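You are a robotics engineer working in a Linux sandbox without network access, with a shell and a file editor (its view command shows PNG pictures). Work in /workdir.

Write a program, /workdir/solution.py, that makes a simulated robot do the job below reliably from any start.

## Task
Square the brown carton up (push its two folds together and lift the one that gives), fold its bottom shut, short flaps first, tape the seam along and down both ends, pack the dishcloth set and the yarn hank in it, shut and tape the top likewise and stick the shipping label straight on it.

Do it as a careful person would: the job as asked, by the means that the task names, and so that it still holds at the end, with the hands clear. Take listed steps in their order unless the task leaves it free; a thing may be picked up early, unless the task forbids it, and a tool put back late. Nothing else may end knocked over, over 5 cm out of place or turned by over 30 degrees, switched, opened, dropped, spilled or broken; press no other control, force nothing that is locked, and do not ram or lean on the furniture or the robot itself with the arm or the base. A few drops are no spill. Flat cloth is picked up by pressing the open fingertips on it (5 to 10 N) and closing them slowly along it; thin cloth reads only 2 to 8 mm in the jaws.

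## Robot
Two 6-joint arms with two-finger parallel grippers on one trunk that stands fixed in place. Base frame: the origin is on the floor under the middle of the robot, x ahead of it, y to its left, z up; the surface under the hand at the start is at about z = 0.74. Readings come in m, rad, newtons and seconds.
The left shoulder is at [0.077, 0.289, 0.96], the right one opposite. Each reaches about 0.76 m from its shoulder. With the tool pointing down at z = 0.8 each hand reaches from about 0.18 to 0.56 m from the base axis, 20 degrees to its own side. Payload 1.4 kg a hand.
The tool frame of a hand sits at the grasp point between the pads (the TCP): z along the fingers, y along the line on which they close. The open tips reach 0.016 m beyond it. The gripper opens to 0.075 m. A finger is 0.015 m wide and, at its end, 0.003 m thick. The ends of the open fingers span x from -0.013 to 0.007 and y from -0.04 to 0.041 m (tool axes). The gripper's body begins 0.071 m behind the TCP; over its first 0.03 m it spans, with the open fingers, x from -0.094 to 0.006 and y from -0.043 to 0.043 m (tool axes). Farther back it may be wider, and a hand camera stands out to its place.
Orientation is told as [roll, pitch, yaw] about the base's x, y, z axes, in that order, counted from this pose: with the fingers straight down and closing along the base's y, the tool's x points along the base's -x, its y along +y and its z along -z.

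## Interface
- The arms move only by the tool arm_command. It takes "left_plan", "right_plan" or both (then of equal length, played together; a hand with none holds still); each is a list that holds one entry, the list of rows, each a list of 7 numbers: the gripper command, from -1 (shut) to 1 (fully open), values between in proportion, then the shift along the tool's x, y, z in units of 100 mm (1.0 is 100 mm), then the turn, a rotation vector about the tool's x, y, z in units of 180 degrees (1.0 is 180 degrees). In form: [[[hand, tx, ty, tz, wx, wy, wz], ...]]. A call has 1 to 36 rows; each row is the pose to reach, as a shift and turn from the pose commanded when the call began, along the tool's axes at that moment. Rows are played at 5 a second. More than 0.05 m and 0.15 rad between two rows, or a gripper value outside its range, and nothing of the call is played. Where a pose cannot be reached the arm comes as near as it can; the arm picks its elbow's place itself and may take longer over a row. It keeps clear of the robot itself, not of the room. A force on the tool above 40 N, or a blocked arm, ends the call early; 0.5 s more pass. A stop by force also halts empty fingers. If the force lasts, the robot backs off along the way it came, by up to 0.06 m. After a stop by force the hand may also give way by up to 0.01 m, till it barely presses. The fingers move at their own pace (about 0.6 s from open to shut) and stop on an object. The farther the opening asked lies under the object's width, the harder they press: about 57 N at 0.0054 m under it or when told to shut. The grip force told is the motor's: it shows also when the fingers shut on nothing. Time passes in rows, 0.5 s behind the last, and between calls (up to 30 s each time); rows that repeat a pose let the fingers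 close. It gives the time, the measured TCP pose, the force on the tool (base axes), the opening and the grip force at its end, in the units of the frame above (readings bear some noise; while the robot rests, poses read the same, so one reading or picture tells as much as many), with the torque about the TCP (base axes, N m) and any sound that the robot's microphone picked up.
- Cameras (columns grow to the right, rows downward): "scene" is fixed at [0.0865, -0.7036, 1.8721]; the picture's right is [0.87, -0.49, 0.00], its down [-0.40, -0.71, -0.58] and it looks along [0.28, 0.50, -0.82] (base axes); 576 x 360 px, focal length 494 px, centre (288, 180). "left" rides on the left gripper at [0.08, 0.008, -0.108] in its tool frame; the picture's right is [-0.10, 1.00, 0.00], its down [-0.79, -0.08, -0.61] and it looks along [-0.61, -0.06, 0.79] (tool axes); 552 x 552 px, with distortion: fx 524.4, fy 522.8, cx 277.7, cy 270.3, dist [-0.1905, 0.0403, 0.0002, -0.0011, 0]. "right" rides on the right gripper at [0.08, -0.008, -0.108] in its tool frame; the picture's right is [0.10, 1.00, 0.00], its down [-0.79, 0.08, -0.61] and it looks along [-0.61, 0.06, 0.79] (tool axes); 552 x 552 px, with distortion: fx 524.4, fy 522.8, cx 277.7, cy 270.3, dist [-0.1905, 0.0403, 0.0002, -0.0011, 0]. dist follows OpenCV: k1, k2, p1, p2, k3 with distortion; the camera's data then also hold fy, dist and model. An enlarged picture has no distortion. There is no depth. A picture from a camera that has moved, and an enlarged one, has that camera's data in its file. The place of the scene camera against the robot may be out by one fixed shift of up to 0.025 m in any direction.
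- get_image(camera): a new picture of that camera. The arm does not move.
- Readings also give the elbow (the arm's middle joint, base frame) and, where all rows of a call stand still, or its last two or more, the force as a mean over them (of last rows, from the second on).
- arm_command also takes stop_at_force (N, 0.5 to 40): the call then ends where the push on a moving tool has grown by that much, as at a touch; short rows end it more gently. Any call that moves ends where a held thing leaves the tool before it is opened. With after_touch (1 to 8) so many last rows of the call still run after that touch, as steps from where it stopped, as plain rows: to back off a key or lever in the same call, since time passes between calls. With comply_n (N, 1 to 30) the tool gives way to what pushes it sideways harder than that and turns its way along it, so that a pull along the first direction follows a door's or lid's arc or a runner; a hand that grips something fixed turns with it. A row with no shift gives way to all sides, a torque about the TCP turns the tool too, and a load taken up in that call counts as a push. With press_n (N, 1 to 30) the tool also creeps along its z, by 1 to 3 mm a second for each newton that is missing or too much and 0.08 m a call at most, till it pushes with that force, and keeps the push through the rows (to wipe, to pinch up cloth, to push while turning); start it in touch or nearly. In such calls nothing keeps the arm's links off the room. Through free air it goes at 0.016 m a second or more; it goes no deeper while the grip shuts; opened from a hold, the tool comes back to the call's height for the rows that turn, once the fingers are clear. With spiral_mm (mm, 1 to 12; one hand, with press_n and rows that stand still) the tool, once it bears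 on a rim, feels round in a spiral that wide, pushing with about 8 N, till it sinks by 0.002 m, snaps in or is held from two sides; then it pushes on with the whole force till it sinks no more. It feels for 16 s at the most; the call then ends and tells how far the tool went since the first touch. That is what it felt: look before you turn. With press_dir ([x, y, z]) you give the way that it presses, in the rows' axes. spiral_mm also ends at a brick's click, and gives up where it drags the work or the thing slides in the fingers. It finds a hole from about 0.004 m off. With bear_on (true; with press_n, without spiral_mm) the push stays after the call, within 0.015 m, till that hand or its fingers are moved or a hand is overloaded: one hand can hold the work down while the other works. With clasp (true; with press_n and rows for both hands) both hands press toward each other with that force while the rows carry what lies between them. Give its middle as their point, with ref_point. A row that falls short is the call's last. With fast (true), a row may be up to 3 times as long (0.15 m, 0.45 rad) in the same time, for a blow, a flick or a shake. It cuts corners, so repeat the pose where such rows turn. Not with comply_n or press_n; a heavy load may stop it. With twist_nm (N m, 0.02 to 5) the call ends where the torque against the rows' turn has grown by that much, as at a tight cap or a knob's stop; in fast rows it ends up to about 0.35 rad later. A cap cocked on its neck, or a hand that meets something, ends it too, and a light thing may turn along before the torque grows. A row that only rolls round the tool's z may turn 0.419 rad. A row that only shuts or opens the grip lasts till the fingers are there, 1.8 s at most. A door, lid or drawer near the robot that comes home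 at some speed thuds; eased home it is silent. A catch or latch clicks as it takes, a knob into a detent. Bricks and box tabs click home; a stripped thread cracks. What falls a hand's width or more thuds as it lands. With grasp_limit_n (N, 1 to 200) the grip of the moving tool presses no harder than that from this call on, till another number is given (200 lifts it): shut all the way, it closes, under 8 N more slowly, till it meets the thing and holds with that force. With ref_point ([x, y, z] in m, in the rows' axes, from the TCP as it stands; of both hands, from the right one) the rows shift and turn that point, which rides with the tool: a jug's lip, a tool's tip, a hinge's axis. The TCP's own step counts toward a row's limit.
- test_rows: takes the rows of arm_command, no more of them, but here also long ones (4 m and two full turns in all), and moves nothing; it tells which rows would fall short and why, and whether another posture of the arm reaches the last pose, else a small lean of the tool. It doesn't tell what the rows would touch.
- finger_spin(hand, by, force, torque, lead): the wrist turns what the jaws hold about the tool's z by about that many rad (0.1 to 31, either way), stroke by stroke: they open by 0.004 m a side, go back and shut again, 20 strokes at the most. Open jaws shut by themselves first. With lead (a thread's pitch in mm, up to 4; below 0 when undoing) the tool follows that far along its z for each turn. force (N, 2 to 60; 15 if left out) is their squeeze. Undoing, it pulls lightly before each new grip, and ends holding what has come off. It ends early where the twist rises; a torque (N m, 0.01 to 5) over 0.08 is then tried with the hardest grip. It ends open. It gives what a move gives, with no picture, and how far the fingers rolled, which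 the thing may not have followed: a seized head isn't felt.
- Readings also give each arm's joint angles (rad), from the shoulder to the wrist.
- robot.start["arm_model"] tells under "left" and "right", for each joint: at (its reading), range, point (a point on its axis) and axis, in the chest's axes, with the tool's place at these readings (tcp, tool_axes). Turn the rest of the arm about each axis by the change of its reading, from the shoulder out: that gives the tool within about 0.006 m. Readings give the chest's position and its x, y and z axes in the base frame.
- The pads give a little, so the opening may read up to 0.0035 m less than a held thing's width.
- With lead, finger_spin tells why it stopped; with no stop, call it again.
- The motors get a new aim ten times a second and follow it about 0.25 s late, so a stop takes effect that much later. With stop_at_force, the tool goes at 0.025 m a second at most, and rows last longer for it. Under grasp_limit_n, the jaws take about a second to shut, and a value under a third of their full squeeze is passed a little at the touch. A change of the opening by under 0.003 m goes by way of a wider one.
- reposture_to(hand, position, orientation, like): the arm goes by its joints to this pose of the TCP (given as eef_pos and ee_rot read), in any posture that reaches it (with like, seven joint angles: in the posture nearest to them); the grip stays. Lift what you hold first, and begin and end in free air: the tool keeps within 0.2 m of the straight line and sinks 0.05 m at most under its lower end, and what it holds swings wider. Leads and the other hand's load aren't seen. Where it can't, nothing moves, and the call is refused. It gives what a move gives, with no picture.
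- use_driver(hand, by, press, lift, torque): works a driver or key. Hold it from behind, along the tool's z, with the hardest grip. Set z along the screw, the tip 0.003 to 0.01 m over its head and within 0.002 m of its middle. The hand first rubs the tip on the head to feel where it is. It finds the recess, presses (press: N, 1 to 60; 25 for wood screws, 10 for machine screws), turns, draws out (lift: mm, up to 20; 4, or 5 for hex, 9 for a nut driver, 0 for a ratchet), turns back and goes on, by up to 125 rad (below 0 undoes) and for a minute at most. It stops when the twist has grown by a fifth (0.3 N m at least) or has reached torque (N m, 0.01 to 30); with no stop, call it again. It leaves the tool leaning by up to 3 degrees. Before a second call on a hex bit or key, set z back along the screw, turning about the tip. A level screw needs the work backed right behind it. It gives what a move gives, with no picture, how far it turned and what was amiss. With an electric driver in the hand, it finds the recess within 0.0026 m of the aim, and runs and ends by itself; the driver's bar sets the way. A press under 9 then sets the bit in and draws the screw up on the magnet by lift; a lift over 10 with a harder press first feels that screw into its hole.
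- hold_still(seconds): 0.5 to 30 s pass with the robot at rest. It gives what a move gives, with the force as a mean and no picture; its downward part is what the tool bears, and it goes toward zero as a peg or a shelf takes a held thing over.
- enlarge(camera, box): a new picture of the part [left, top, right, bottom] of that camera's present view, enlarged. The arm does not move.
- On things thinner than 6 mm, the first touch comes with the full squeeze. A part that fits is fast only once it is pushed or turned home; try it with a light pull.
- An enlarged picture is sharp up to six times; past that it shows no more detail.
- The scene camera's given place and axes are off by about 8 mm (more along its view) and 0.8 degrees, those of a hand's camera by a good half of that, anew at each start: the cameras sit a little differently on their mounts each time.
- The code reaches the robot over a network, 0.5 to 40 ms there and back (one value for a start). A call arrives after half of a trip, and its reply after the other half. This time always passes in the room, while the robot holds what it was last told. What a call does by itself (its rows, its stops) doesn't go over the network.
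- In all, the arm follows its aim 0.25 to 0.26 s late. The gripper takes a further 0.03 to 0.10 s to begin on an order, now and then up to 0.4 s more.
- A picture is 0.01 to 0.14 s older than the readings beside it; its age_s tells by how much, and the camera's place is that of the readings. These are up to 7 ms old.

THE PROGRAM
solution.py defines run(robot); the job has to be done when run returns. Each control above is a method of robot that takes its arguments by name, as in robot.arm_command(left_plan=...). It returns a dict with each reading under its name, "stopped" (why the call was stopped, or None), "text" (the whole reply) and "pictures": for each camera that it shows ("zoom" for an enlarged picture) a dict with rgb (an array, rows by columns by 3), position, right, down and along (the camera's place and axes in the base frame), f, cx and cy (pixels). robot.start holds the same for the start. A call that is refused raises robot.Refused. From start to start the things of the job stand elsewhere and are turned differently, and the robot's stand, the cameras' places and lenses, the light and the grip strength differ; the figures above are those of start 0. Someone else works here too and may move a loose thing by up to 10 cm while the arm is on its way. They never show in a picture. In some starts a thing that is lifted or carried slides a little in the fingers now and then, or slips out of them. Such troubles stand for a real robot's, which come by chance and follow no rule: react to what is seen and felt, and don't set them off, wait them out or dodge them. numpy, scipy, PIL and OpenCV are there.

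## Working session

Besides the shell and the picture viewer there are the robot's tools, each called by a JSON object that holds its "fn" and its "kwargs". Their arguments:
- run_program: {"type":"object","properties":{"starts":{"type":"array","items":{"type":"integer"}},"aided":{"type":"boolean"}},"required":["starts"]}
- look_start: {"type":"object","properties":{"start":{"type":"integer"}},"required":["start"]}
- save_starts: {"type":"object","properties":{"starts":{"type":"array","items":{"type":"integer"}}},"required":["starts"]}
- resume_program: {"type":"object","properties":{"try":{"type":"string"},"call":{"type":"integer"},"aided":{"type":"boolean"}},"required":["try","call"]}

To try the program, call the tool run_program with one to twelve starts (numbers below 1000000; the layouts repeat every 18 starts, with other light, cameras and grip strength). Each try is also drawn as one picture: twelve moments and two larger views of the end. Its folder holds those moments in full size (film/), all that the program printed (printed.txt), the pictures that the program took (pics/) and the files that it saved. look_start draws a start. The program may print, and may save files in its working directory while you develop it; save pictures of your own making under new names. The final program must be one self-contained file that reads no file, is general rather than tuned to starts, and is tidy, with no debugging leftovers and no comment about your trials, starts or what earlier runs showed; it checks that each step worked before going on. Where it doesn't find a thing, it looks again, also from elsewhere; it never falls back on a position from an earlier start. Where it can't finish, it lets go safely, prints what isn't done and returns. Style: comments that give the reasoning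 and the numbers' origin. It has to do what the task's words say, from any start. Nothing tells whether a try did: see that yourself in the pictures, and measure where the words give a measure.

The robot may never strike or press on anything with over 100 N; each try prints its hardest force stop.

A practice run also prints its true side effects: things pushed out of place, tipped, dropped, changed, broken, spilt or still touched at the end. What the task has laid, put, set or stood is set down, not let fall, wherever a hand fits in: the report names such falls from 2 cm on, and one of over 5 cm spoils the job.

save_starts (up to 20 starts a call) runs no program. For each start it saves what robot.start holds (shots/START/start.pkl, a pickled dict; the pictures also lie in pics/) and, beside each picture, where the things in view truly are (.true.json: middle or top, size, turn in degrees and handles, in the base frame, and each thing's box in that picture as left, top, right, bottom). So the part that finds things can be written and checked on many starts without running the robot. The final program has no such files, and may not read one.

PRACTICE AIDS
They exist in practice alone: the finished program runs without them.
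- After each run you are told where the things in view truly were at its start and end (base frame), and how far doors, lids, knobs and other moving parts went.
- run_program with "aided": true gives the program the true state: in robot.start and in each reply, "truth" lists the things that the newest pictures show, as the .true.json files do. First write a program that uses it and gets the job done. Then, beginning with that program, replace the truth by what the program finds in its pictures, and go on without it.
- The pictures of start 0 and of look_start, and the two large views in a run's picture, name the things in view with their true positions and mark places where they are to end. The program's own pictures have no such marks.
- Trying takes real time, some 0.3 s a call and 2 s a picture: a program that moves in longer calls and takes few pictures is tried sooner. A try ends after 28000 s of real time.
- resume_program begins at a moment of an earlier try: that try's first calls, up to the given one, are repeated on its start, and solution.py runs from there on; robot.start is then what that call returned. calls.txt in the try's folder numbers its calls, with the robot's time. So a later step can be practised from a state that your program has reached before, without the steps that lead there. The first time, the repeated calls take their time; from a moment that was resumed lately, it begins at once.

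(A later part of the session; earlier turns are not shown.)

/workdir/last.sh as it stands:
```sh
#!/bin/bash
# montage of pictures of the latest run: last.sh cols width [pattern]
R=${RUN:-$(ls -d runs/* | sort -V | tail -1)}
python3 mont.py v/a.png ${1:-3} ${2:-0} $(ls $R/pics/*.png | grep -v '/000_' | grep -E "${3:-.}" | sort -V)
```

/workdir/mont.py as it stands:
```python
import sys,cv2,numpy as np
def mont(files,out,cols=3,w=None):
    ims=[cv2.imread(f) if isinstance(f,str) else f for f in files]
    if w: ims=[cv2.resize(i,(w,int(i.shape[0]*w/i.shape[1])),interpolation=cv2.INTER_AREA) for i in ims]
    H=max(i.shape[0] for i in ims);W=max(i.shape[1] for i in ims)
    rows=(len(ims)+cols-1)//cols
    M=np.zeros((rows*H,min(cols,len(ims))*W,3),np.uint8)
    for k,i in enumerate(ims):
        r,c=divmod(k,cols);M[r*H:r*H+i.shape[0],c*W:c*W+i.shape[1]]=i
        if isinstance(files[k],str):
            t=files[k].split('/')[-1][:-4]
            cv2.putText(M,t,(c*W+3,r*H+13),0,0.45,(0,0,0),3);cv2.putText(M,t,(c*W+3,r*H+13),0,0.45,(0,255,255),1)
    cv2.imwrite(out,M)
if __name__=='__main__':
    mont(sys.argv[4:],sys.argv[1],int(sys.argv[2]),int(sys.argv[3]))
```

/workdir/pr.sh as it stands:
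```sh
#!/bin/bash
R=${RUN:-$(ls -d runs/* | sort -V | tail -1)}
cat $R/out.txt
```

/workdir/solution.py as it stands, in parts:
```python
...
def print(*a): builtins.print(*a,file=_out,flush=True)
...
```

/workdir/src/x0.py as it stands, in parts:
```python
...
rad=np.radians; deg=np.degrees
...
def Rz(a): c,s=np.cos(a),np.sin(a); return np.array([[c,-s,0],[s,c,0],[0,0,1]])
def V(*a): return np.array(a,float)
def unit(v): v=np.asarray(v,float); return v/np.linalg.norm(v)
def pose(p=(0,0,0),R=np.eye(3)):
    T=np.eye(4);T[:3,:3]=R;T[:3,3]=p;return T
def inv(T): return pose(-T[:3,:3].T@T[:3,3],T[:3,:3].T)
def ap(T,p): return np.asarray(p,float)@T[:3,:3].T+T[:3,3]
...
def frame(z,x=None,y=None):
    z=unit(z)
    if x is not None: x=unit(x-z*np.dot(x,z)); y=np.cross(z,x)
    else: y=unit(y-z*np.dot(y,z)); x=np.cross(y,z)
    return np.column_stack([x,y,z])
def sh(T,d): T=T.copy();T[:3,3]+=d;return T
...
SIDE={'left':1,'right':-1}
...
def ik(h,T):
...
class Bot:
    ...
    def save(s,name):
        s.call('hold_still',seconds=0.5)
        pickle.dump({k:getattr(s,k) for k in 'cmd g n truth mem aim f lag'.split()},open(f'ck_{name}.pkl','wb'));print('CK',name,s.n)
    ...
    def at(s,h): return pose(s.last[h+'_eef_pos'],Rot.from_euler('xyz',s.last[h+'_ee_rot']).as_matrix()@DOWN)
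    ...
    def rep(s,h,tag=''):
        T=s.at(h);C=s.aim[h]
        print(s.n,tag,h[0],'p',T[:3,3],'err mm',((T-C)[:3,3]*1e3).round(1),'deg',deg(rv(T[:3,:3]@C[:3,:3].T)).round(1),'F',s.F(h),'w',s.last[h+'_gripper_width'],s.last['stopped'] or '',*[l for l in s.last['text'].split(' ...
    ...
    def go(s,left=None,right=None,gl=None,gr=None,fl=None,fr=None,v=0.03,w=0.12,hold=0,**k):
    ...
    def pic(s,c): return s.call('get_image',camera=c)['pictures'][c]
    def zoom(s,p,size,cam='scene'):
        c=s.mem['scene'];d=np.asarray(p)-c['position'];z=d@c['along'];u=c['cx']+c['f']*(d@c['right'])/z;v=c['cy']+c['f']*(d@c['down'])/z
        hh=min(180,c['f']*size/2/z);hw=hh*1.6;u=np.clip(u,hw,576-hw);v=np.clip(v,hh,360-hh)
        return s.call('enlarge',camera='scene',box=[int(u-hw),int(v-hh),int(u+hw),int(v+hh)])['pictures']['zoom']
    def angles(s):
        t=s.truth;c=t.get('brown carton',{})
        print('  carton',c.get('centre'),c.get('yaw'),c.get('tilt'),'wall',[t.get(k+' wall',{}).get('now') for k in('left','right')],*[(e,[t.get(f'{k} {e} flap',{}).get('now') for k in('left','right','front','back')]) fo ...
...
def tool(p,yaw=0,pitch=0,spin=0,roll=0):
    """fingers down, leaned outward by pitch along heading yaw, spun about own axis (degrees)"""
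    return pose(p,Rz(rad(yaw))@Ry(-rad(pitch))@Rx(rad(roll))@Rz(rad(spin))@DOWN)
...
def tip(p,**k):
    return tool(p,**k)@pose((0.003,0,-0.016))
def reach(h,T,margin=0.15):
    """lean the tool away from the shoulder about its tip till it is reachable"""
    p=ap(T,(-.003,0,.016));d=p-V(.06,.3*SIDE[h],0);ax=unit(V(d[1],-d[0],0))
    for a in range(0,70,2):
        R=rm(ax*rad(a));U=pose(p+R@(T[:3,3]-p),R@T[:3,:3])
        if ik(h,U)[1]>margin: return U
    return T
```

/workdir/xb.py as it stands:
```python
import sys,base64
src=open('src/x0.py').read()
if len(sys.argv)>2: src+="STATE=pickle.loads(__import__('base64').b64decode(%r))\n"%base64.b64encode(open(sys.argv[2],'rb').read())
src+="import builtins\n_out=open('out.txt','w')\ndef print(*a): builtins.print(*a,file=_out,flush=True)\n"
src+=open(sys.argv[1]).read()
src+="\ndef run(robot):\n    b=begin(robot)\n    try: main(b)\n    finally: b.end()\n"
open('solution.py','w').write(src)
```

View /workdir/v/a.png

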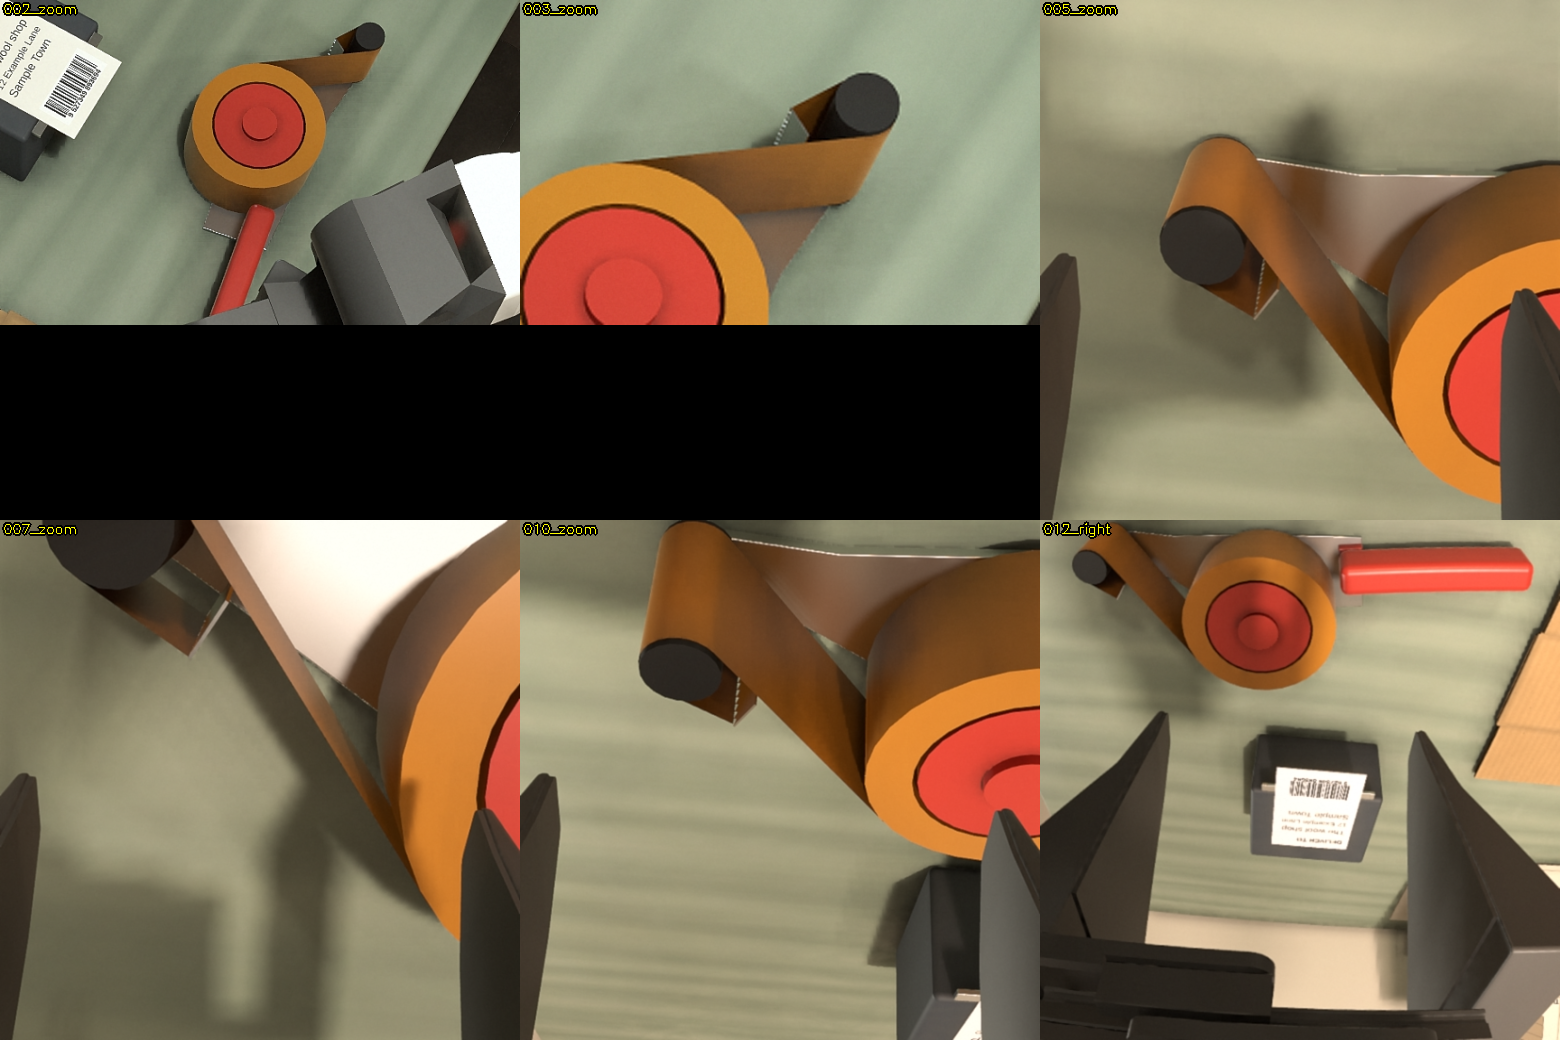

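```bash
cd /workdir
cat > exp/e5.py <<'E'
def gun(b,tag=''):
    t=b.truth['red tape gun'];T=b.at('right')
    print('  gun',tag,t['centre'],t['yaw'],t['tilt'],t['foot_top_z'],'in tool c',ap(inv(T),t['centre']),'h',ap(inv(T),t['handles'][0]),[k for k in b.truth if 'tape' in k])
def main(b):
    t=b.truth['red tape gun'];yaw=t['yaw'];u=V(np.cos(rad(yaw)),np.sin(rad(yaw)),0)
    p=V(*t['handles'][0])+u*0.04
    G=lambda z:tip((p[0],p[1],TZ+z),spin=yaw+180)
    b.go(tool((.35,.25,.95)),G(.12),gr=0.5,gl=-1)
    b.go(right=G(0.004),v=.012,hold=2);b.rep('right');b.pic('right')
    b.go(gr=-1,hold=4);b.rep('right');gun(b)
    b.go(right=G(.12),v=.012);b.rep('right');b.zoom((.4,-.3,.85),.4);gun(b)
    # roller frame in tool
    b.mem['roller']=pose((0.192,0.0335,-0.009))
    N=lambda x,y,z,a=0:tool((x,y,TZ+z),pitch=90,spin=a)@inv(b.mem['roller'])
    b.go(right=tool((.45,-.2,1.05),pitch=45,spin=90));b.rep('right');gun(b)
    b.go(right=N(.47,-.06,.08));b.rep('right');b.zoom((.47,-.05,.85),.4);gun(b)
    b.go(left=tip((.46,.22,TZ+.03),roll=-25));b.go(left=tip((.46,.22,TZ+.008),roll=-25),fl=(0,0,-15),v=.01)
    b.save('g')
    b.go(right=N(.47,-.06,.025),v=.008,fr=(0,0,-8),hold=3);b.rep('right');gun(b)
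    for y in (-.03,0,.03,.06,.09):
        b.go(right=N(.47,y,.025),v=.008,fr=(0,3,-8));b.rep('right');gun(b);b.angles()
    b.zoom((.47,0.02,.78),.3);b.pic('right');b.pic('left')
    b.save('h');print(b.last['text'])
    b.go(right=N(.47,.1,.08),v=.008,fr=(0,3,0));b.rep('right');gun(b);b.angles()
    b.zoom((.47,0.02,.78),.3)
E
python3 xb.py exp/e5.py
```

```text
(no output)
```

{"fn": "run_program", "kwargs": {"starts": [4], "aided": true}}

```text
start 4: the program ran to its end; ended at 33 s after 24 calls; force stops 0; side effects: parcel left is still touched; tape gun is still touched; picture: runs/016_start4/film.png
truly, at the start (base frame, m): brown carton middle [0.463, 0.165, 0.742], turned -90.0 degrees; dishcloth set middle [0.412, 0.483, 0.765], turned -130.0 degrees; brown carton inside top [0.418, 0.165, 0.818], turned -90.0 degrees; yarn hank middle [0.565, 0.487, 0.766], turned -111.0 degrees; shipping label middle [0.588, -0.26, 0.815], turned -90.0 degrees; brown carton back bottom flap middle [0.374, 0.015, 0.751], turned to 0.0 degrees (shut 90.0, open 0.0); brown carton left bottom flap middle [0.378, 0.2, 0.748], turned to 0.0 degrees (shut 90.0, open 0.0); brown carton front bottom flap middle [0.374, 0.165, 0.742], turned to 0.0 degrees (shut 90.0, open 0.0); brown carton left wall middle [0.463, 0.2, 0.748], turned to 2.0 degrees (shut 90.0, open 0.0); brown carton back wall middle [0.463, 0.015, 0.751], turned to 178.0 degrees (shut 90.0, open 0.0); brown carton left top flap middle [0.548, 0.2, 0.748], turned to 0.0 degrees (shut 90.0, open 0.0); brown carton front top flap middle [0.552, 0.165, 0.742], turned to 0.0 degrees (shut 90.0, open 0.0); brown carton back top flap middle [0.552, 0.015, 0.751], turned to 0.0 degrees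 (shut 90.0, open 0.0); red tape gun middle [0.397, -0.284, 0.769], turned -80.0 degrees
truly, at the end (base frame, m): brown carton middle [0.463, 0.165, 0.742], turned -90.0 degrees; dishcloth set middle [0.412, 0.483, 0.765], turned -130.0 degrees; brown carton inside top [0.418, 0.165, 0.818], turned -90.0 degrees; yarn hank middle [0.565, 0.487, 0.766], turned -111.0 degrees; shipping label middle [0.588, -0.26, 0.815], turned -90.0 degrees; brown carton left wall middle [0.463, 0.2, 0.748], turned to 2.0 degrees (shut 90.0, open 0.0); red tape gun middle [0.456, 0.058, 0.928], turned -101.0 degrees; brown carton left bottom flap middle [0.378, 0.2, 0.748], turned to 0.0 degrees (shut 90.0, open 0.0); brown carton left top flap middle [0.548, 0.2, 0.748], turned to 0.0 degrees (shut 90.0, open 0.0); brown carton front bottom flap middle [0.374, 0.165, 0.742], turned to 0.1 degrees (shut 90.0, open 0.0); brown carton front top flap middle [0.552, 0.165, 0.742], turned to 0.0 degrees (shut 90.0, open 0.0); brown carton back wall middle [0.463, 0.015, 0.751], turned to 178.0 degrees (shut 90.0, open 0.0); brown carton back bottom flap middle [0.374, 0.015, 0.751], turned to 0.0 degrees (shut 90.0, open 0.0); brown carton back top flap middle [0.552, 0.015, 0.751], turned to 0.0 degrees (shut 90.0, open 0.0); carton leaflet middle [0.857, 0.11, 0.873], turned -90.0 degrees; label feeder middle [0.614, -0.26, 0.777], turned -90.0 degrees
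truly, parts that move: brown carton back bottom flap turns from 90 (shut) to 0 (open) degrees: 0 at the start, 0 to 0 on the way, 0 at the end; brown carton left bottom flap turns from 90 (shut) to 0 (open) degrees: 0 at the start, 0 to 0 on the way, 0 at the end; brown carton front bottom flap turns from 90 (shut) to 0 (open) degrees: 0 at the start, 0 to 0.1 on the way, 0.1 at the end; brown carton left wall turns from 90 (shut) to 0 (open) degrees: 2 at the start, 2 to 2 on the way, 2 at the end; brown carton back wall turns from 90 (shut) to 0 (open) degrees: 178 at the start, 178 to 178 on the way, 178 at the end; brown carton left top flap turns from 90 (shut) to 0 (open) degrees: 0 at the start, 0 to 0 on the way, 0 at the end; brown carton front top flap turns from 90 (shut) to 0 (open) degrees: 0 at the start, 0 to 0 on the way, 0 at the end; brown carton back top flap turns from 90 (shut) to 0 (open) degrees: 0 at the start, 0 to 0 on the way, 0 at the end
```

```bash
cd /workdir && ./pr.sh | cut -c1-260; ./last.sh 3 520
```

```text
2  r p [ 0.3706 -0.2394  0.7601] err mm [-0.9 -2.1  0.1] deg [-0.5 -0.3 -0.1] F [-0.2  1.9  1. ] w 0.0561 
4  r p [ 0.37   -0.2397  0.759 ] err mm [-1.5 -2.4 -1. ] deg [-0.6 -0.1 -0. ] F [-0.1  1.1  2.4] w 0.0218 
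  gun  [0.396, -0.284, 0.769] -80.0 0 [0.74, 0.798] in tool c [ 0.0482 -0.0179 -0.0095] h [-0.0451 -0.0009 -0.0105] ['red tape gun']
5  r p [ 0.365  -0.2359  0.8655] err mm [ -6.5   1.4 -10.5] deg [1.  2.3 0.1] F [-0.6  0.7 -4.7] w 0.0218 
  gun  [0.391, -0.281, 0.872] -80.0 3 [0.835, 0.909] in tool c [ 0.0488 -0.0174 -0.0084] h [-0.0447 -0.0005 -0.0094] ['red tape gun']
7  r p [ 0.4398 -0.196   1.0251] err mm [-10.2   4.  -24.9] deg [1.3 5.  0.8] F [ 0.8 -1.1 -4.4] w 0.0218 
  gun  [0.446, -0.245, 1.042] -89.0 40 [0.973, 1.111] in tool c [ 0.0487 -0.0159 -0.0102] h [-0.0443  0.0014 -0.0128] ['red tape gun']
8  r p [ 0.4717 -0.0969  0.9799] err mm [ -7.3  -3.4 -32.1] deg [-3.5  5.1  0.3] F [-0.7 -0.7 -2.9] w 0.0218 
  gun  [0.458, -0.117, 0.934] -121.0 88 [0.776, 1.091] in tool c [ 0.0481 -0.0172 -0.0096] h [-0.045  -0.0008 -0.0148] ['red tape gun']
CK g 12
13  r p [ 0.4751 -0.0954  0.9498] err mm [-3.9 -1.9 -7.2] deg [ 1.1  0.5 -0.6] F [-0.7 -0.4  7. ] w 0.0218 
  gun  [0.465, -0.112, 0.904] 37.0 93 [0.747, 1.061] in tool c [ 0.0456 -0.0176 -0.0096] h [-0.0481 -0.0018 -0.0145] ['red tape gun']
14  r p [ 0.475  -0.0529  0.95  ] err mm [-4.  10.6 -7. ] deg [2.1 0.8 1.9] F [-0.5 -2.1  5.5] w 0.0218 
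  gun  [0.466, -0.069, 0.903] 53.0 93 [0.745, 1.061] in tool c [ 0.0465 -0.0175 -0.0089] h [-0.0479 -0.0019 -0.0138] ['red tape gun']
  carton [0.463, 0.165, 0.742] -90.0 0 wall [2.0, None] ('bottom', [0.0, None, 0.1, 0.0]) ('top', [0.0, None, 0.0, 0.0])
15  r p [ 0.4751 -0.0229  0.9499] err mm [-3.9 10.6 -7.1] deg [2.4 0.5 2.2] F [-0.4 -2.5  6.6] w 0.0218 
  gun  [0.466, -0.039, 0.903] 53.0 93 [0.745, 1.061] in tool c [ 0.0463 -0.0177 -0.0093] h [-0.0471 -0.0015 -0.0147] ['red tape gun']
  carton [0.463, 0.165, 0.742] -90.0 0 wall [2.0, None] ('bottom', [0.0, None, 0.1, 0.0]) ('top', [0.0, None, 0.0, 0.0])
16  r p [0.4739 0.0083 0.95  ] err mm [-5.1 11.8 -7. ] deg [2.6 0.3 2.1] F [-0.2 -2.7  6.3] w 0.0218 
  gun  [0.465, -0.007, 0.903] 52.0 93 [0.744, 1.061] in tool c [ 0.0463 -0.0171 -0.0092] h [-0.0471 -0.0017 -0.0143] ['red tape gun']
  carton [0.463, 0.165, 0.742] -90.0 0 wall [2.0, None] ('bottom', [0.0, None, 0.1, 0.0]) ('top', [0.0, None, 0.0, 0.0])
17  r p [0.4734 0.0384 0.9504] err mm [-5.6 11.9 -6.6] deg [2.7 0.4 2.1] F [ 0.  -1.7  4.8] w 0.0218 
  gun  [0.464, 0.023, 0.903] 52.0 93 [0.744, 1.061] in tool c [ 0.0467 -0.0173 -0.0097] h [-0.0466 -0.0017 -0.0148] ['red tape gun']
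  carton [0.463, 0.165, 0.742] -90.0 0 wall [2.0, None] ('bottom', [0.0, None, 0.1, 0.0]) ('top', [0.0, None, 0.0, 0.0])
18  r p [0.4735 0.0684 0.9507] err mm [-5.5 11.9 -6.3] deg [2.9 0.2 2.3] F [ 0.1 -2.4  5.1] w 0.0218 
  gun  [0.464, 0.053, 0.903] 53.0 93 [0.744, 1.061] in tool c [ 0.0469 -0.0174 -0.01  ] h [-0.0465 -0.0025 -0.0148] ['red tape gun']
  carton [0.463, 0.165, 0.742] -90.0 0 wall [2.0, None] ('bottom', [0.0, None, 0.1, 0.0]) ('top', [0.0, None, 0.0, 0.0])
CK h 22
t: 30.9
left_eef_pos: [0.4552, 0.2315, 0.7605]
left_ee_rot: [-0.431, 0.005, -0.005]
left_force: [-0.7, 0.9, 14.7]
left_mean force: [-0.86, 0.95, 15.39]
left_moment: [-0.03, -0.05, -0.01]
left_gripper_width: 0.0
left_grip_force: 40.7
left_joint angles: [-0.002, 0.911, 0.0, 1.47, 0.768, 1.14, -0.007]
left_elbow: [0.289, 0.3, 1.1221]
right_eef_pos: [0.4735, 0.0685, 0.9508]
right_ee_rot: [1.536, -1.52, -1.496]
right_force: [-0.7, -2.9, 5.1]
right_mean force: [-0.25, -2.59, 5.3]
right_moment: [0.3, 0.06, 0.04]
right_gripper_width: 0.0218
right_grip_force: 53.9
right_joint angles: [0.967, 0.653, 0.0, 1.922, -1.002, 2.498, 0.054]
right_elbow: [0.1619, -0.151, 1.17]
chest position: [-0.0003, -0.0001, 0.9599]
chest axes: [[1.0, 0.0, 0.0003], [0.0, 1.0, 0.0001], [-0.0003, -0.0001, 1.0]]
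23  r p [0.4696 0.0773 0.9771] err mm [ -9.4  10.8 -34.9] deg [-2.9  3.6  3.1] F [ 1.4  2.5 -5.5] w 0.0218 
  gun  [0.456, 0.058, 0.927] -101.0 89 [0.771, 1.084] in tool c [ 0.0518 -0.0161 -0.0114] h [-0.042   0.0004 -0.0162] ['red tape gun']
  carton [0.463, 0.165, 0.742] -90.0 0 wall [2.0, None] ('bottom', [0.0, None, 0.1, 0.0]) ('top', [0.0, None, 0.0, 0.0])
```

View /workdir/v/a.png

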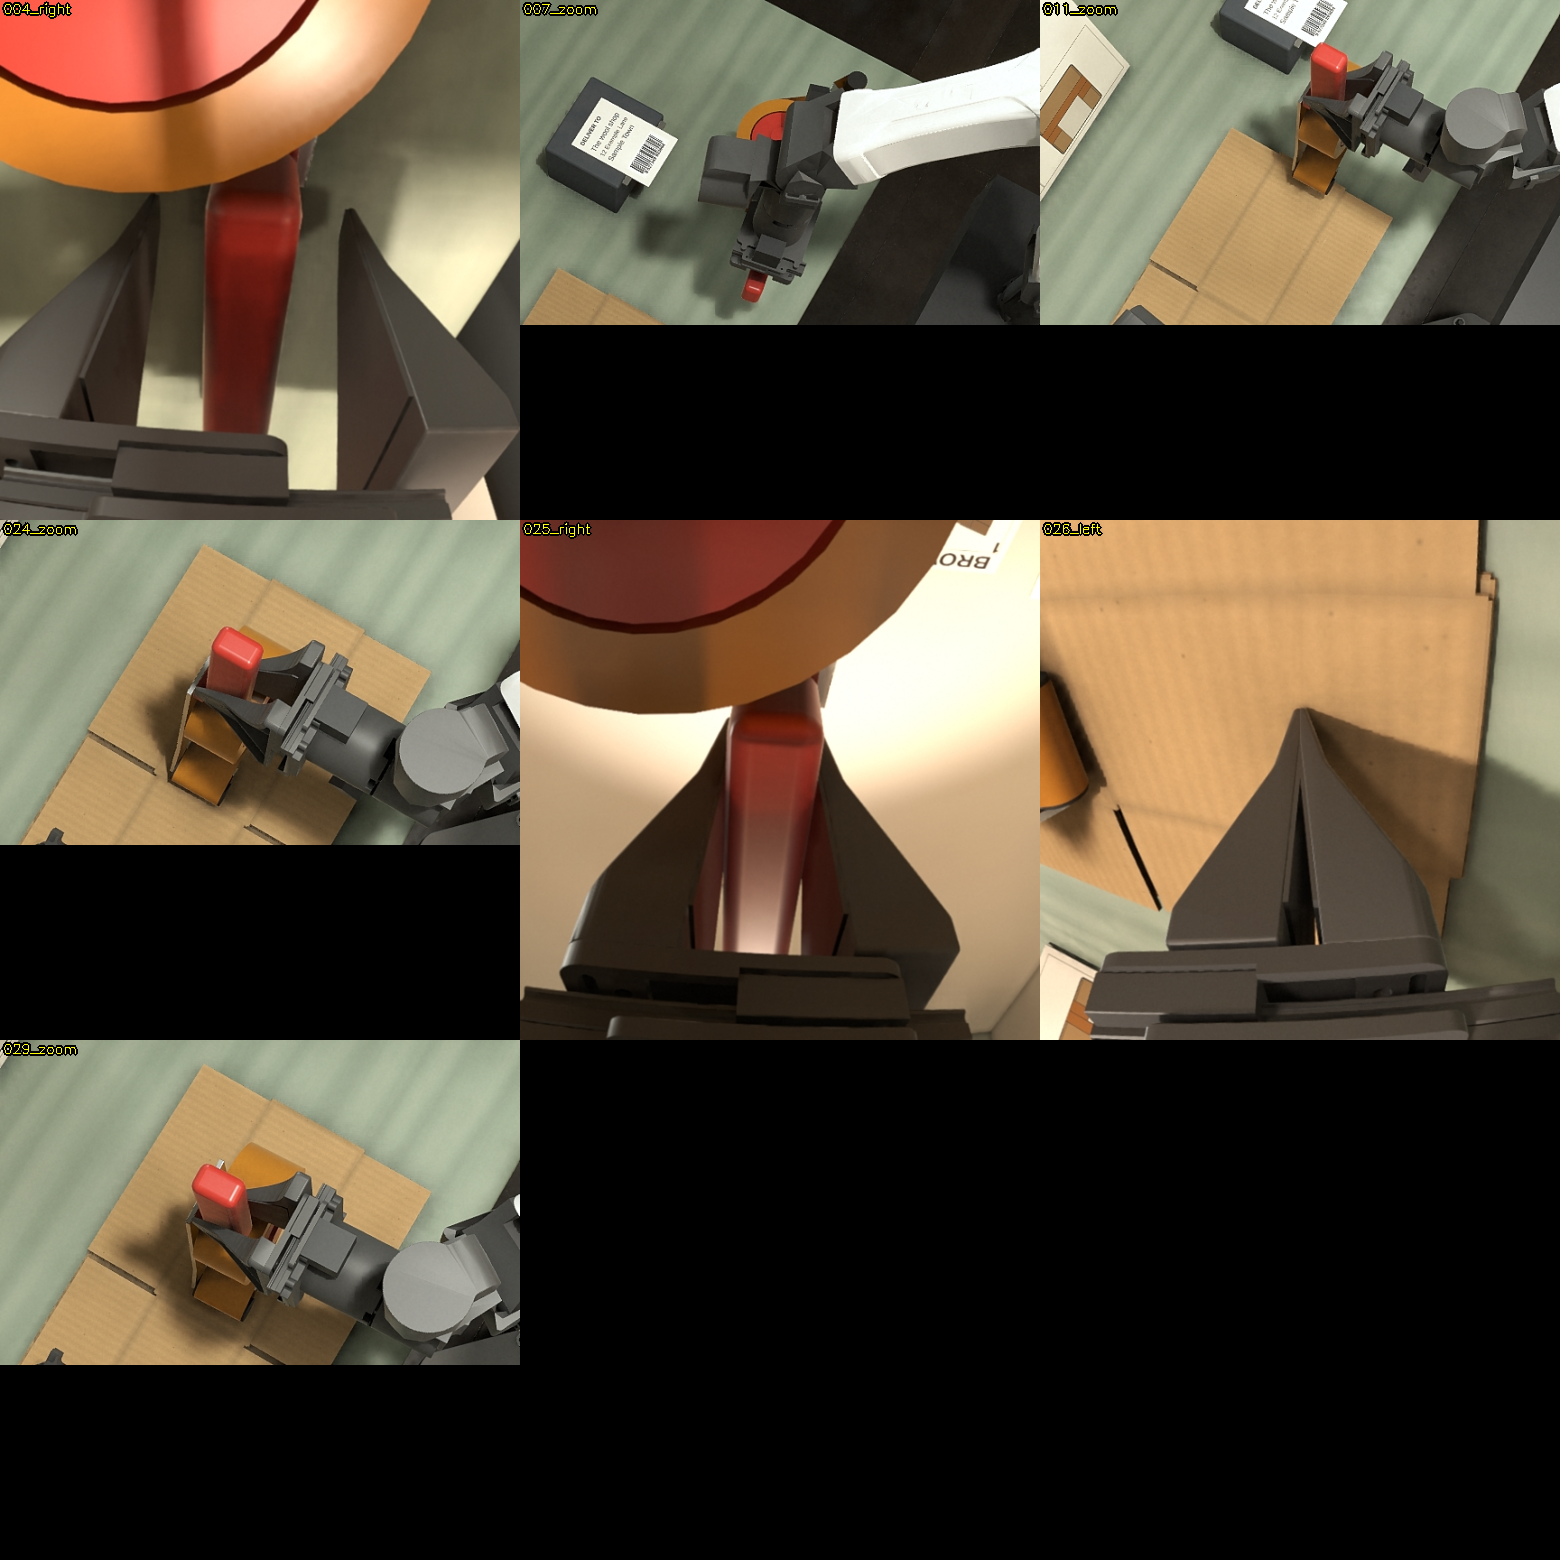

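```bash
cd /workdir && cat > exp/e6.py <<'E'
def gun(b,tag=''):
    t=b.truth['red tape gun'];T=b.at('right')
    print('  gun',tag,t['centre'],t['yaw'],t['tilt'],t['foot_top_z'],'in tool c',ap(inv(T),t['centre']),'h',ap(inv(T),t['handles'][0]),[k for k in b.truth if 'tape' in k])
def main(b):
    N=lambda x,y,z,a=0:tool((x,y,TZ+z),pitch=90,spin=a)@inv(b.mem['roller'])
    b.zoom((.47,0.02,.78),.3)
    for a,f in ((35,10),(50,18),(-30,18)):
        b.go(right=N(.47,-.07,.07,a),fr=(0,0,5));b.rep('right',a);gun(b)
        b.go(right=N(.47,-.07,.025,a),v=.008,fr=(0,0,4-f),hold=8);b.rep('right');gun(b)
        for y in (-.04,0.02):
            b.go(right=N(.47,y,.025,a),v=.006,fr=(0,2,4-f));b.rep('right');gun(b)
        b.zoom((.47,0.02,.78),.3)
        if a<0:
            b.go(right=N(.47,-.07,.025,a),v=.006,fr=(0,-2,4-f));b.rep('right');gun(b);b.zoom((.47,0.02,.78),.3)
        b.go(right=sh(b.aim['right'],V(0,0,.04)),fr=(0,0,5))
E
python3 xb.py exp/e6.py runs/016_start4/ck_g.pkl
```

```text
(no output)
```

{"fn": "resume_program", "kwargs": {"try": "016_start4", "call": 12, "aided": true}}

```text
start 4: the program ran to its end; ended at 56 s after 21 calls; force stops 0; side effects: parcel left is still touched; tape gun is still touched; picture: runs/017_start4/film.png
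truly, at the start (base frame, m): brown carton middle [0.463, 0.165, 0.742], turned -90.0 degrees; dishcloth set middle [0.412, 0.483, 0.765], turned -130.0 degrees; brown carton inside top [0.418, 0.165, 0.818], turned -90.0 degrees; yarn hank middle [0.565, 0.487, 0.766], turned -111.0 degrees; shipping label middle [0.588, -0.26, 0.815], turned -90.0 degrees; brown carton back bottom flap middle [0.374, 0.015, 0.751], turned to 0.0 degrees (shut 90.0, open 0.0); brown carton left bottom flap middle [0.378, 0.2, 0.748], turned to 0.0 degrees (shut 90.0, open 0.0); brown carton front bottom flap middle [0.374, 0.165, 0.742], turned to 0.0 degrees (shut 90.0, open 0.0); brown carton left wall middle [0.463, 0.2, 0.748], turned to 2.0 degrees (shut 90.0, open 0.0); brown carton back wall middle [0.463, 0.015, 0.751], turned to 178.0 degrees (shut 90.0, open 0.0); brown carton left top flap middle [0.548, 0.2, 0.748], turned to 0.0 degrees (shut 90.0, open 0.0); brown carton front top flap middle [0.552, 0.165, 0.742], turned to 0.0 degrees (shut 90.0, open 0.0); brown carton back top flap middle [0.552, 0.015, 0.751], turned to 0.0 degrees (shut 90.0, open 0.0); red tape gun middle [0.397, -0.284, 0.769], turned -80.0 degrees
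truly, at the end (base frame, m): brown carton middle [0.463, 0.165, 0.742], turned -90.0 degrees; dishcloth set middle [0.412, 0.483, 0.765], turned -130.0 degrees; brown carton inside top [0.418, 0.165, 0.818], turned -90.0 degrees; yarn hank middle [0.565, 0.487, 0.766], turned -111.0 degrees; shipping label middle [0.588, -0.26, 0.815], turned -90.0 degrees; brown carton left wall middle [0.463, 0.2, 0.748], turned to 2.0 degrees (shut 90.0, open 0.0); red tape gun middle [0.456, -0.179, 0.879], turned 89.0 degrees; brown carton left bottom flap middle [0.378, 0.2, 0.748], turned to 0.0 degrees (shut 90.0, open 0.0); brown carton left top flap middle [0.548, 0.2, 0.748], turned to 0.0 degrees (shut 90.0, open 0.0); brown carton front bottom flap middle [0.374, 0.165, 0.742], turned to 0.1 degrees (shut 90.0, open 0.0); brown carton front top flap middle [0.552, 0.165, 0.742], turned to 0.1 degrees (shut 90.0, open 0.0); brown carton back wall middle [0.463, 0.015, 0.751], turned to 178.0 degrees (shut 90.0, open 0.0); label feeder middle [0.614, -0.26, 0.777], turned -90.0 degrees; brown carton back bottom flap middle [0.374, 0.015, 0.751], turned to 0.0 degrees (shut 90.0, open 0.0); brown carton back top flap middle [0.552, 0.015, 0.751], turned to 0.0 degrees (shut 90.0, open 0.0); carton leaflet middle [0.857, 0.11, 0.873], turned -90.0 degrees
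truly, parts that move: brown carton back bottom flap turns from 90 (shut) to 0 (open) degrees: 0 at the start, 0 to 0 on the way, 0 at the end; brown carton left bottom flap turns from 90 (shut) to 0 (open) degrees: 0 at the start, 0 to 0 on the way, 0 at the end; brown carton front bottom flap turns from 90 (shut) to 0 (open) degrees: 0 at the start, 0 to 0.1 on the way, 0.1 at the end; brown carton left wall turns from 90 (shut) to 0 (open) degrees: 2 at the start, 2 to 2 on the way, 2 at the end; brown carton back wall turns from 90 (shut) to 0 (open) degrees: 178 at the start, 178 to 178 on the way, 178 at the end; brown carton left top flap turns from 90 (shut) to 0 (open) degrees: 0 at the start, 0 to 0 on the way, 0 at the end; brown carton front top flap turns from 90 (shut) to 0 (open) degrees: 0 at the start, 0 to 0.1 on the way, 0.1 at the end; brown carton back top flap turns from 90 (shut) to 0 (open) degrees: 0 at the start, 0 to 0 on the way, 0 at the end
```

```bash
cd /workdir && ./pr.sh | cut -c1-200; ./last.sh 3 400
```

```text
14 35 r p [0.478  0.0136 0.9936] err mm [-1.   0.9  7.1] deg [ 2.1 -0.5 -0. ] F [-0.4 -2.  -2.8] w 0.0218 
  gun  [0.466, -0.027, 0.962] -85.0 93 [0.797, 1.126] in tool c [ 0.0485 -0.017  -0.0122] h [-0.0448  0.0001 -0.0167] ['red tape gun']
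15  r p [0.4736 0.0073 0.9297] err mm [ -5.4  -5.4 -11.8] deg [-5.4  2.1 -0.1] F [0.2 0.5 6.2] w 0.0218 
  gun  [0.461, -0.038, 0.905] -89.0 90 [0.747, 1.063] in tool c [ 0.0485 -0.0183 -0.0115] h [-0.0458 -0.0014 -0.016 ] ['red tape gun']
16  r p [0.4731 0.0388 0.9234] err mm [ -5.9  -3.9 -18.1] deg [-8.8  2.9  0.5] F [-0.7 -2.3  5.6] w 0.0218 
  gun  [0.461, -0.01, 0.901] -89.0 89 [0.747, 1.056] in tool c [ 0.0503 -0.0193 -0.0112] h [-0.0433 -0.0024 -0.0146] ['red tape gun']
17  r p [0.4731 0.0978 0.9228] err mm [ -5.9  -4.9 -18.7] deg [-9.6  2.7  0.4] F [-1.  -3.1  5.9] w 0.0218 
  gun  [0.46, 0.049, 0.901] -89.0 90 [0.747, 1.054] in tool c [ 0.0502 -0.019  -0.0122] h [-0.043  -0.0013 -0.0155] ['red tape gun']
20 50 r p [0.4812 0.0563 0.9618] err mm [2.2 0.8 2.7] deg [ 2.4 -0.8 -0.4] F [ 1.4  3.4 -3.9] w 0.0218 
  gun  [0.467, 0.01, 0.939] -87.0 93 [0.788, 1.09] in tool c [ 0.0495 -0.0146 -0.0142] h [-0.044   0.0016 -0.0181] ['red tape gun']
21  r p [0.4689 0.033  0.8542] err mm [-10.1 -22.5 -59.9] deg [-16.9   8.   -0. ] F [0.9 1.  6.6] w 0.0218 
  gun  [0.455, -0.019, 0.854] -92.0 84 [0.735, 0.973] in tool c [ 0.0489 -0.0187 -0.0127] h [-0.0444 -0.0004 -0.0163] ['red tape gun']
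22  r p [0.4604 0.0598 0.8405] err mm [-18.6 -25.7 -73.6] deg [-21.2   9.1  -0.5] F [-0.7 -3.   5.8] w 0.0218 
  gun  [0.447, 0.005, 0.844] -93.0 83 [0.735, 0.954] in tool c [ 0.0518 -0.0193 -0.0117] h [-0.0414 -0.0014 -0.0142] ['red tape gun']
23  r p [0.4695 0.0807 0.8164] err mm [ -9.5 -64.8 -97.7] deg [-29.4  11.5  -6.2] F [ -1.1 -11.4   5.3] w 0.0221 
  gun  [0.453, 0.025, 0.827] -97.0 84 [0.741, 0.913] in tool c [ 0.0552 -0.0188 -0.0093] h [-0.0382  0.001  -0.0136] ['red tape gun']
26 -30 r p [ 0.479  -0.1959  0.9567] err mm [ 0.  -0.9 -2.8] deg [-0.9  0.6 -0.2] F [ 2.7  1.2 -5.1] w 0.0218 
  gun  [0.472, -0.186, 0.906] 81.0 93 [0.741, 1.072] in tool c [ 0.0492 -0.0161 -0.0065] h [-0.0445  0.0005 -0.0143] ['red tape gun']
WARN unreachable right [ 0.3173  0.4465  2.7033 -1.579   1.8881  0.5236] -0.043036838033760905
27  r p [ 0.4691 -0.1968  0.8894] err mm [ -9.9  -1.8 -25.1] deg [ 4.5  4.8 -0.4] F [-0.1  0.2  7.9] w 0.0218 
  gun  [0.461, -0.18, 0.847] 86.0 90 [0.687, 1.007] in tool c [ 0.0449 -0.0105 -0.0045] h [-0.0485  0.0027 -0.0146] ['red tape gun']
WARN unreachable right [ 0.4205  0.462   2.6586 -1.5498  1.9913  0.5236] -0.013814323466675216
28  r p [ 0.4687 -0.1596  0.8885] err mm [-10.3   5.4 -26. ] deg [4.7 4.8 0.6] F [-1.4 -2.1  6.6] w 0.0218 
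  gun  [0.461, -0.144, 0.846] 87.0 90 [0.686, 1.006] in tool c [ 0.0443 -0.0116 -0.0039] h [-0.0497  0.0012 -0.0136] ['red tape gun']
WARN unreachable right [ 0.4593  0.4697  2.6373 -1.5362  2.0301  0.5236] -0.0002233439624039768
29  r p [ 0.4698 -0.1007  0.8894] err mm [ -9.2   4.3 -25.1] deg [4.5 4.  1.1] F [ 0.1 -1.2  7.2] w 0.0218 
  gun  [0.462, -0.086, 0.847] 87.0 90 [0.687, 1.007] in tool c [ 0.0437 -0.012  -0.0045] h [-0.0497  0.0013 -0.0143] ['red tape gun']
WARN unreachable right [ 0.3173  0.4465  2.7033 -1.579   1.8881  0.5236] -0.043036838033760905
STOP 31 stopped in row 15 (right hand): the arm was blocked; the commanded pose is now the measured one
31  r p [ 0.4674 -0.1957  0.8892] err mm [0. 0. 0.] deg [0. 0. 0.] F [ 0.   0.1 -0.2] w 0.0218 stopped in row 15 (right hand): the arm was blocked; the commanded pose is now the measured one
  gun  [0.457, -0.177, 0.844] 88.0 88 [0.684, 1.003] in tool c [ 0.0479 -0.0131 -0.0063] h [-0.0451  0.0014 -0.0138] ['red tape gun']
```

View /workdir/v/a.png

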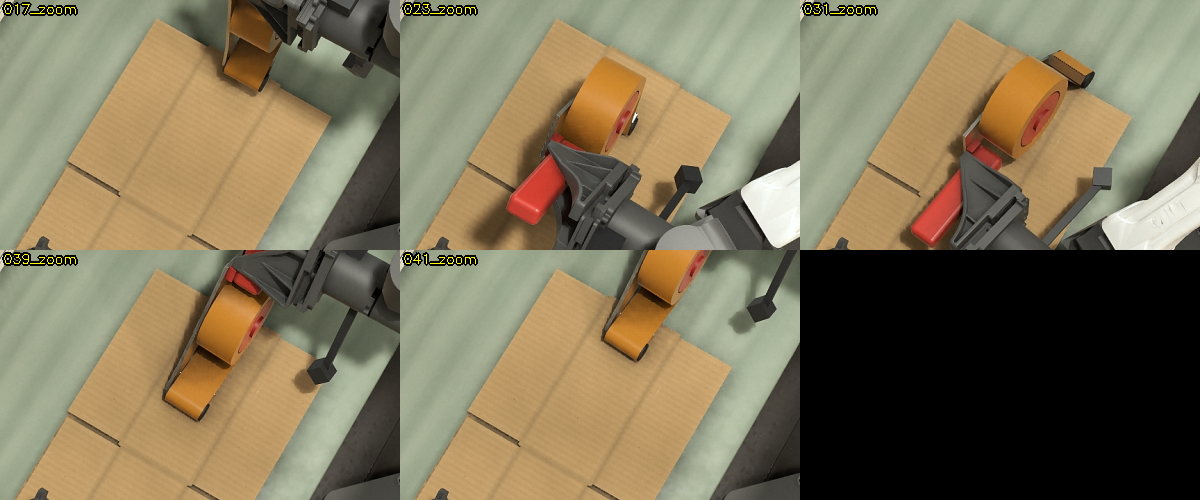

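```bash
cd /workdir
cat > /tmp/r1.py <<'E'
exec(open('/workdir/src/x0.py').read())
def clampR(h,rho,phi,sx):
    s=SIDE[h];d=V(np.sin(rad(phi)),0,-np.cos(rad(phi)));n=V(0,-s,0)
    z=n*np.sin(rad(rho))+d*np.cos(rad(rho));x=sx*(n*np.cos(rad(rho))-d*np.sin(rad(rho)))
    return frame(z,x=x)
for sx in(1,-1):
  for rho in (30,45,60,70):
    for x in (.33,.40,.47):
      out=[]
      for z in (.80,.865,.90):
        ok=[phi for phi in range(-90,130,3) if ik('left',pose((x,.11,z),clampR('left',rho,phi,sx))@pose((.003,0,-.016)))[1]>.08]
        out.append((ok[0],ok[-1],len(ok)*3-3==ok[-1]-ok[0]) if ok else None)
      print(sx,rho,x,out)
E
python3 /tmp/r1.py
```

```text
1 30 0.33 [(-51, 45, True), (-42, 48, True), (-36, 54, True)]
1 30 0.4 [(-39, 57, True), (-30, 66, True), (-27, 72, True)]
1 30 0.47 [(-27, 66, True), (-21, 75, True), (-15, 78, True)]
1 45 0.33 [(-57, 48, True), (-51, 54, True), (-45, 57, True)]
1 45 0.4 [(-45, 57, True), (-39, 69, True), (-33, 72, True)]
1 45 0.47 [(-33, 69, True), (-27, 75, True), (-24, 81, True)]
1 60 0.33 [(-66, 51, True), (-60, 60, True), (-54, 69, True)]
1 60 0.4 [(-54, 63, True), (-45, 72, True), (-42, 78, True)]
1 60 0.47 [(-39, 75, True), (-33, 81, True), (-30, 84, True)]
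1 70 0.33 [(-72, 54, True), (-66, 63, True), (-60, 69, True)]
1 70 0.4 [(-60, 66, True), (-51, 75, True), (-48, 81, True)]
1 70 0.47 [(-45, 78, True), (-39, 84, True), (-36, 90, True)]
-1 30 0.33 [(-45, 51, True), (-36, 54, True), (-30, 60, True)]
-1 30 0.4 [(-33, 60, True), (-27, 69, True), (-21, 75, True)]
-1 30 0.47 [(-21, 66, True), (-15, 72, True), (-12, 78, True)]
-1 45 0.33 [(-51, 42, True), (-42, 45, True), (-39, 51, True)]
-1 45 0.4 [(-39, 54, True), (-33, 66, True), (-27, 72, True)]
-1 45 0.47 [(-27, 63, True), (-21, 72, True), (-18, 78, True)]
-1 60 0.33 [(-57, 45, True), (-51, 45, True), (-45, 51, True)]
-1 60 0.4 [(-45, 54, True), (-39, 63, True), (-36, 72, True)]
-1 60 0.47 [(-33, 63, True), (-27, 72, True), (-24, 78, True)]
-1 70 0.33 [(-63, 42, True), (-57, 51, True), (-51, 54, True)]
-1 70 0.4 [(-51, 54, True), (-45, 66, True), (-39, 72, True)]
-1 70 0.47 [(-36, 66, True), (-33, 75, True), (-27, 81, True)]
```

```bash
cd /workdir && cat >> src/x0.py <<'E'
def flat_frame(b):
    t=b.truth['brown carton'];return pose((*t['centre'][:2],TZ),Rz(rad(t['yaw']+90)))
def grip(w): return w/0.0375-1
def wall(b): return b.truth['left wall']['now'],b.truth['brown carton']['tilt']
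E
cat > exp/e7.py <<'E'
def main(b):
    C=flat_frame(b);Rc=C[:3,:3];g=0.045
    b.go(gr=grip(g),gl=-1)
    L=lambda y,z,r=50:C@tip((0,y,z),roll=-r)
    R=lambda y,z,r=22:reach('right',C@tip((0,y,z),roll=r)@pose((0,g/2,0)))
    def arc(a,dz=-.005,r=22): a=rad(a);return R(-.11-.15*np.cos(a),.15*np.sin(a)+dz,r)
    b.go(L(0.13,0.12,0),R(-.28,.12,0))
    b.go(L(0.13,0.03),R(-0.28,0.03))
    b.go(L(0.13,0.002),R(-0.28,0.002),v=0.008,fl=(0,0,-2),fr=(0,0,-2))
    hl,hr=[(b.at(h)-b.aim[h])[2,3]+.002 for h in SIDE];print(hl,hr)
    b.go(L(0.111,hl),R(-0.26,hr),v=0.003)
    for f,a in ((6,2),(14,8),(22,8),(22,14),(18,20),(13,28),(9,38),(6,50),(4,70),(3,90)):
        u=unit(V(0,.22+.15*np.cos(rad(a)),-.15*np.sin(rad(a))))
        b.go(right=arc(a),v=.004 if a<15 else .008,fr=Rc@(f*u),fl=Rc@(0,-f*u[1],-1),hold=int(a<15));b.rep('right',(f,a,wall(b)))
        if a==20 and wall(b)[0]<5: b.pic('left');b.pic('right');return
    b.save('sq')
    for a in (100,110):
        b.go(right=arc(a,-.008),v=.01,fr=Rc@(0,2,-4));b.rep('right',(a,wall(b)))
    b.go(left=L(.19,.03,50));b.go(left=L(.25,.15,30));b.angles()
    for a in (120,130,140,148):
        b.go(right=arc(a,-.008),v=.01,fr=Rc@(0,0,-4));b.rep('right',(a,wall(b)));b.angles()
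    b.go(right=[arc(a,0) for a in np.linspace(148,60,9)],v=.012);b.angles()
    b.zoom(C[:3,3]+V(0,0,.07),0.4);b.angles()
    b.save('ov')
E
python3 xb.py exp/e7.py
```

```text
(no output)
```

{"fn": "run_program", "kwargs": {"starts": [4], "aided": true}}

```text
start 4: the program ran to its end; ended at 15 s after 12 calls; force stops 0; side effects: parcel is still touched; parcel right is still touched; picture: runs/018_start4/film.png
truly, at the start (base frame, m): brown carton middle [0.463, 0.165, 0.742], turned -90.0 degrees; dishcloth set middle [0.412, 0.483, 0.765], turned -130.0 degrees; brown carton inside top [0.418, 0.165, 0.818], turned -90.0 degrees; yarn hank middle [0.565, 0.487, 0.766], turned -111.0 degrees; shipping label middle [0.588, -0.26, 0.815], turned -90.0 degrees; brown carton back bottom flap middle [0.374, 0.015, 0.751], turned to 0.0 degrees (shut 90.0, open 0.0); brown carton left bottom flap middle [0.378, 0.2, 0.748], turned to 0.0 degrees (shut 90.0, open 0.0); brown carton front bottom flap middle [0.374, 0.165, 0.742], turned to 0.0 degrees (shut 90.0, open 0.0); brown carton left wall middle [0.463, 0.2, 0.748], turned to 2.0 degrees (shut 90.0, open 0.0); brown carton back wall middle [0.463, 0.015, 0.751], turned to 178.0 degrees (shut 90.0, open 0.0); brown carton left top flap middle [0.548, 0.2, 0.748], turned to 0.0 degrees (shut 90.0, open 0.0); brown carton front top flap middle [0.552, 0.165, 0.742], turned to 0.0 degrees (shut 90.0, open 0.0); brown carton back top flap middle [0.552, 0.015, 0.751], turned to 0.0 degrees (shut 90.0, open 0.0); red tape gun middle [0.397, -0.284, 0.769], turned -80.0 degrees
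truly, at the end (base frame, m): brown carton middle [0.458, 0.162, 0.751], turned -93.0 degrees; dishcloth set middle [0.412, 0.483, 0.765], turned -130.0 degrees; brown carton inside top [0.414, 0.171, 0.828], turned -93.0 degrees; yarn hank middle [0.565, 0.487, 0.766], turned -111.0 degrees; shipping label middle [0.588, -0.26, 0.815], turned -90.0 degrees; brown carton right wall middle [0.449, -0.022, 0.769], turned to 2.0 degrees (shut 90.0, open 0.0); brown carton left wall middle [0.46, 0.198, 0.755], turned to 2.0 degrees (shut 90.0, open 0.0); brown carton back wall middle [0.451, 0.014, 0.773], turned to 178.0 degrees (shut 90.0, open 0.0); brown carton right bottom flap middle [0.364, -0.017, 0.769], turned to -0.0 degrees (shut 90.0, open 0.0); brown carton right top flap middle [0.534, -0.026, 0.769], turned to -0.0 degrees (shut 90.0, open 0.0); brown carton left top flap middle [0.545, 0.193, 0.755], turned to 0.0 degrees (shut 90.0, open 0.0); brown carton left bottom flap middle [0.375, 0.202, 0.755], turned to 0.0 degrees (shut 90.0, open 0.0); brown carton back bottom flap middle [0.362, 0.019, 0.773], turned to 0.0 degrees (shut 90.0, open 0.0); brown carton back top flap middle [0.54, 0.009, 0.773], turned to 0.0 degrees (shut 90.0, open 0.0); brown carton front top flap middle [0.547, 0.158, 0.751], turned to 0.2 degrees (shut 90.0, open 0.0); brown carton front bottom flap middle [0.37, 0.167, 0.751], turned to 0.0 degrees (shut 90.0, open 0.0)
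truly, parts that move: brown carton back bottom flap turns from 90 (shut) to 0 (open) degrees: 0 at the start, 0 to 0 on the way, 0 at the end; brown carton left bottom flap turns from 90 (shut) to 0 (open) degrees: 0 at the start, 0 to 0 on the way, 0 at the end; brown carton front bottom flap turns from 90 (shut) to 0 (open) degrees: 0 at the start, 0 to 0 on the way, 0 at the end; brown carton left wall turns from 90 (shut) to 0 (open) degrees: 2 at the start, 2 to 2 on the way, 2 at the end; brown carton back wall turns from 90 (shut) to 0 (open) degrees: 178 at the start, 178 to 178 on the way, 178 at the end; brown carton left top flap turns from 90 (shut) to 0 (open) degrees: 0 at the start, 0 to 0 on the way, 0 at the end; brown carton front top flap turns from 90 (shut) to 0 (open) degrees: 0 at the start, 0 to 0.2 on the way, 0.2 at the end; brown carton back top flap turns from 90 (shut) to 0 (open) degrees: 0 at the start, 0 to 0 on the way, 0 at the end
```

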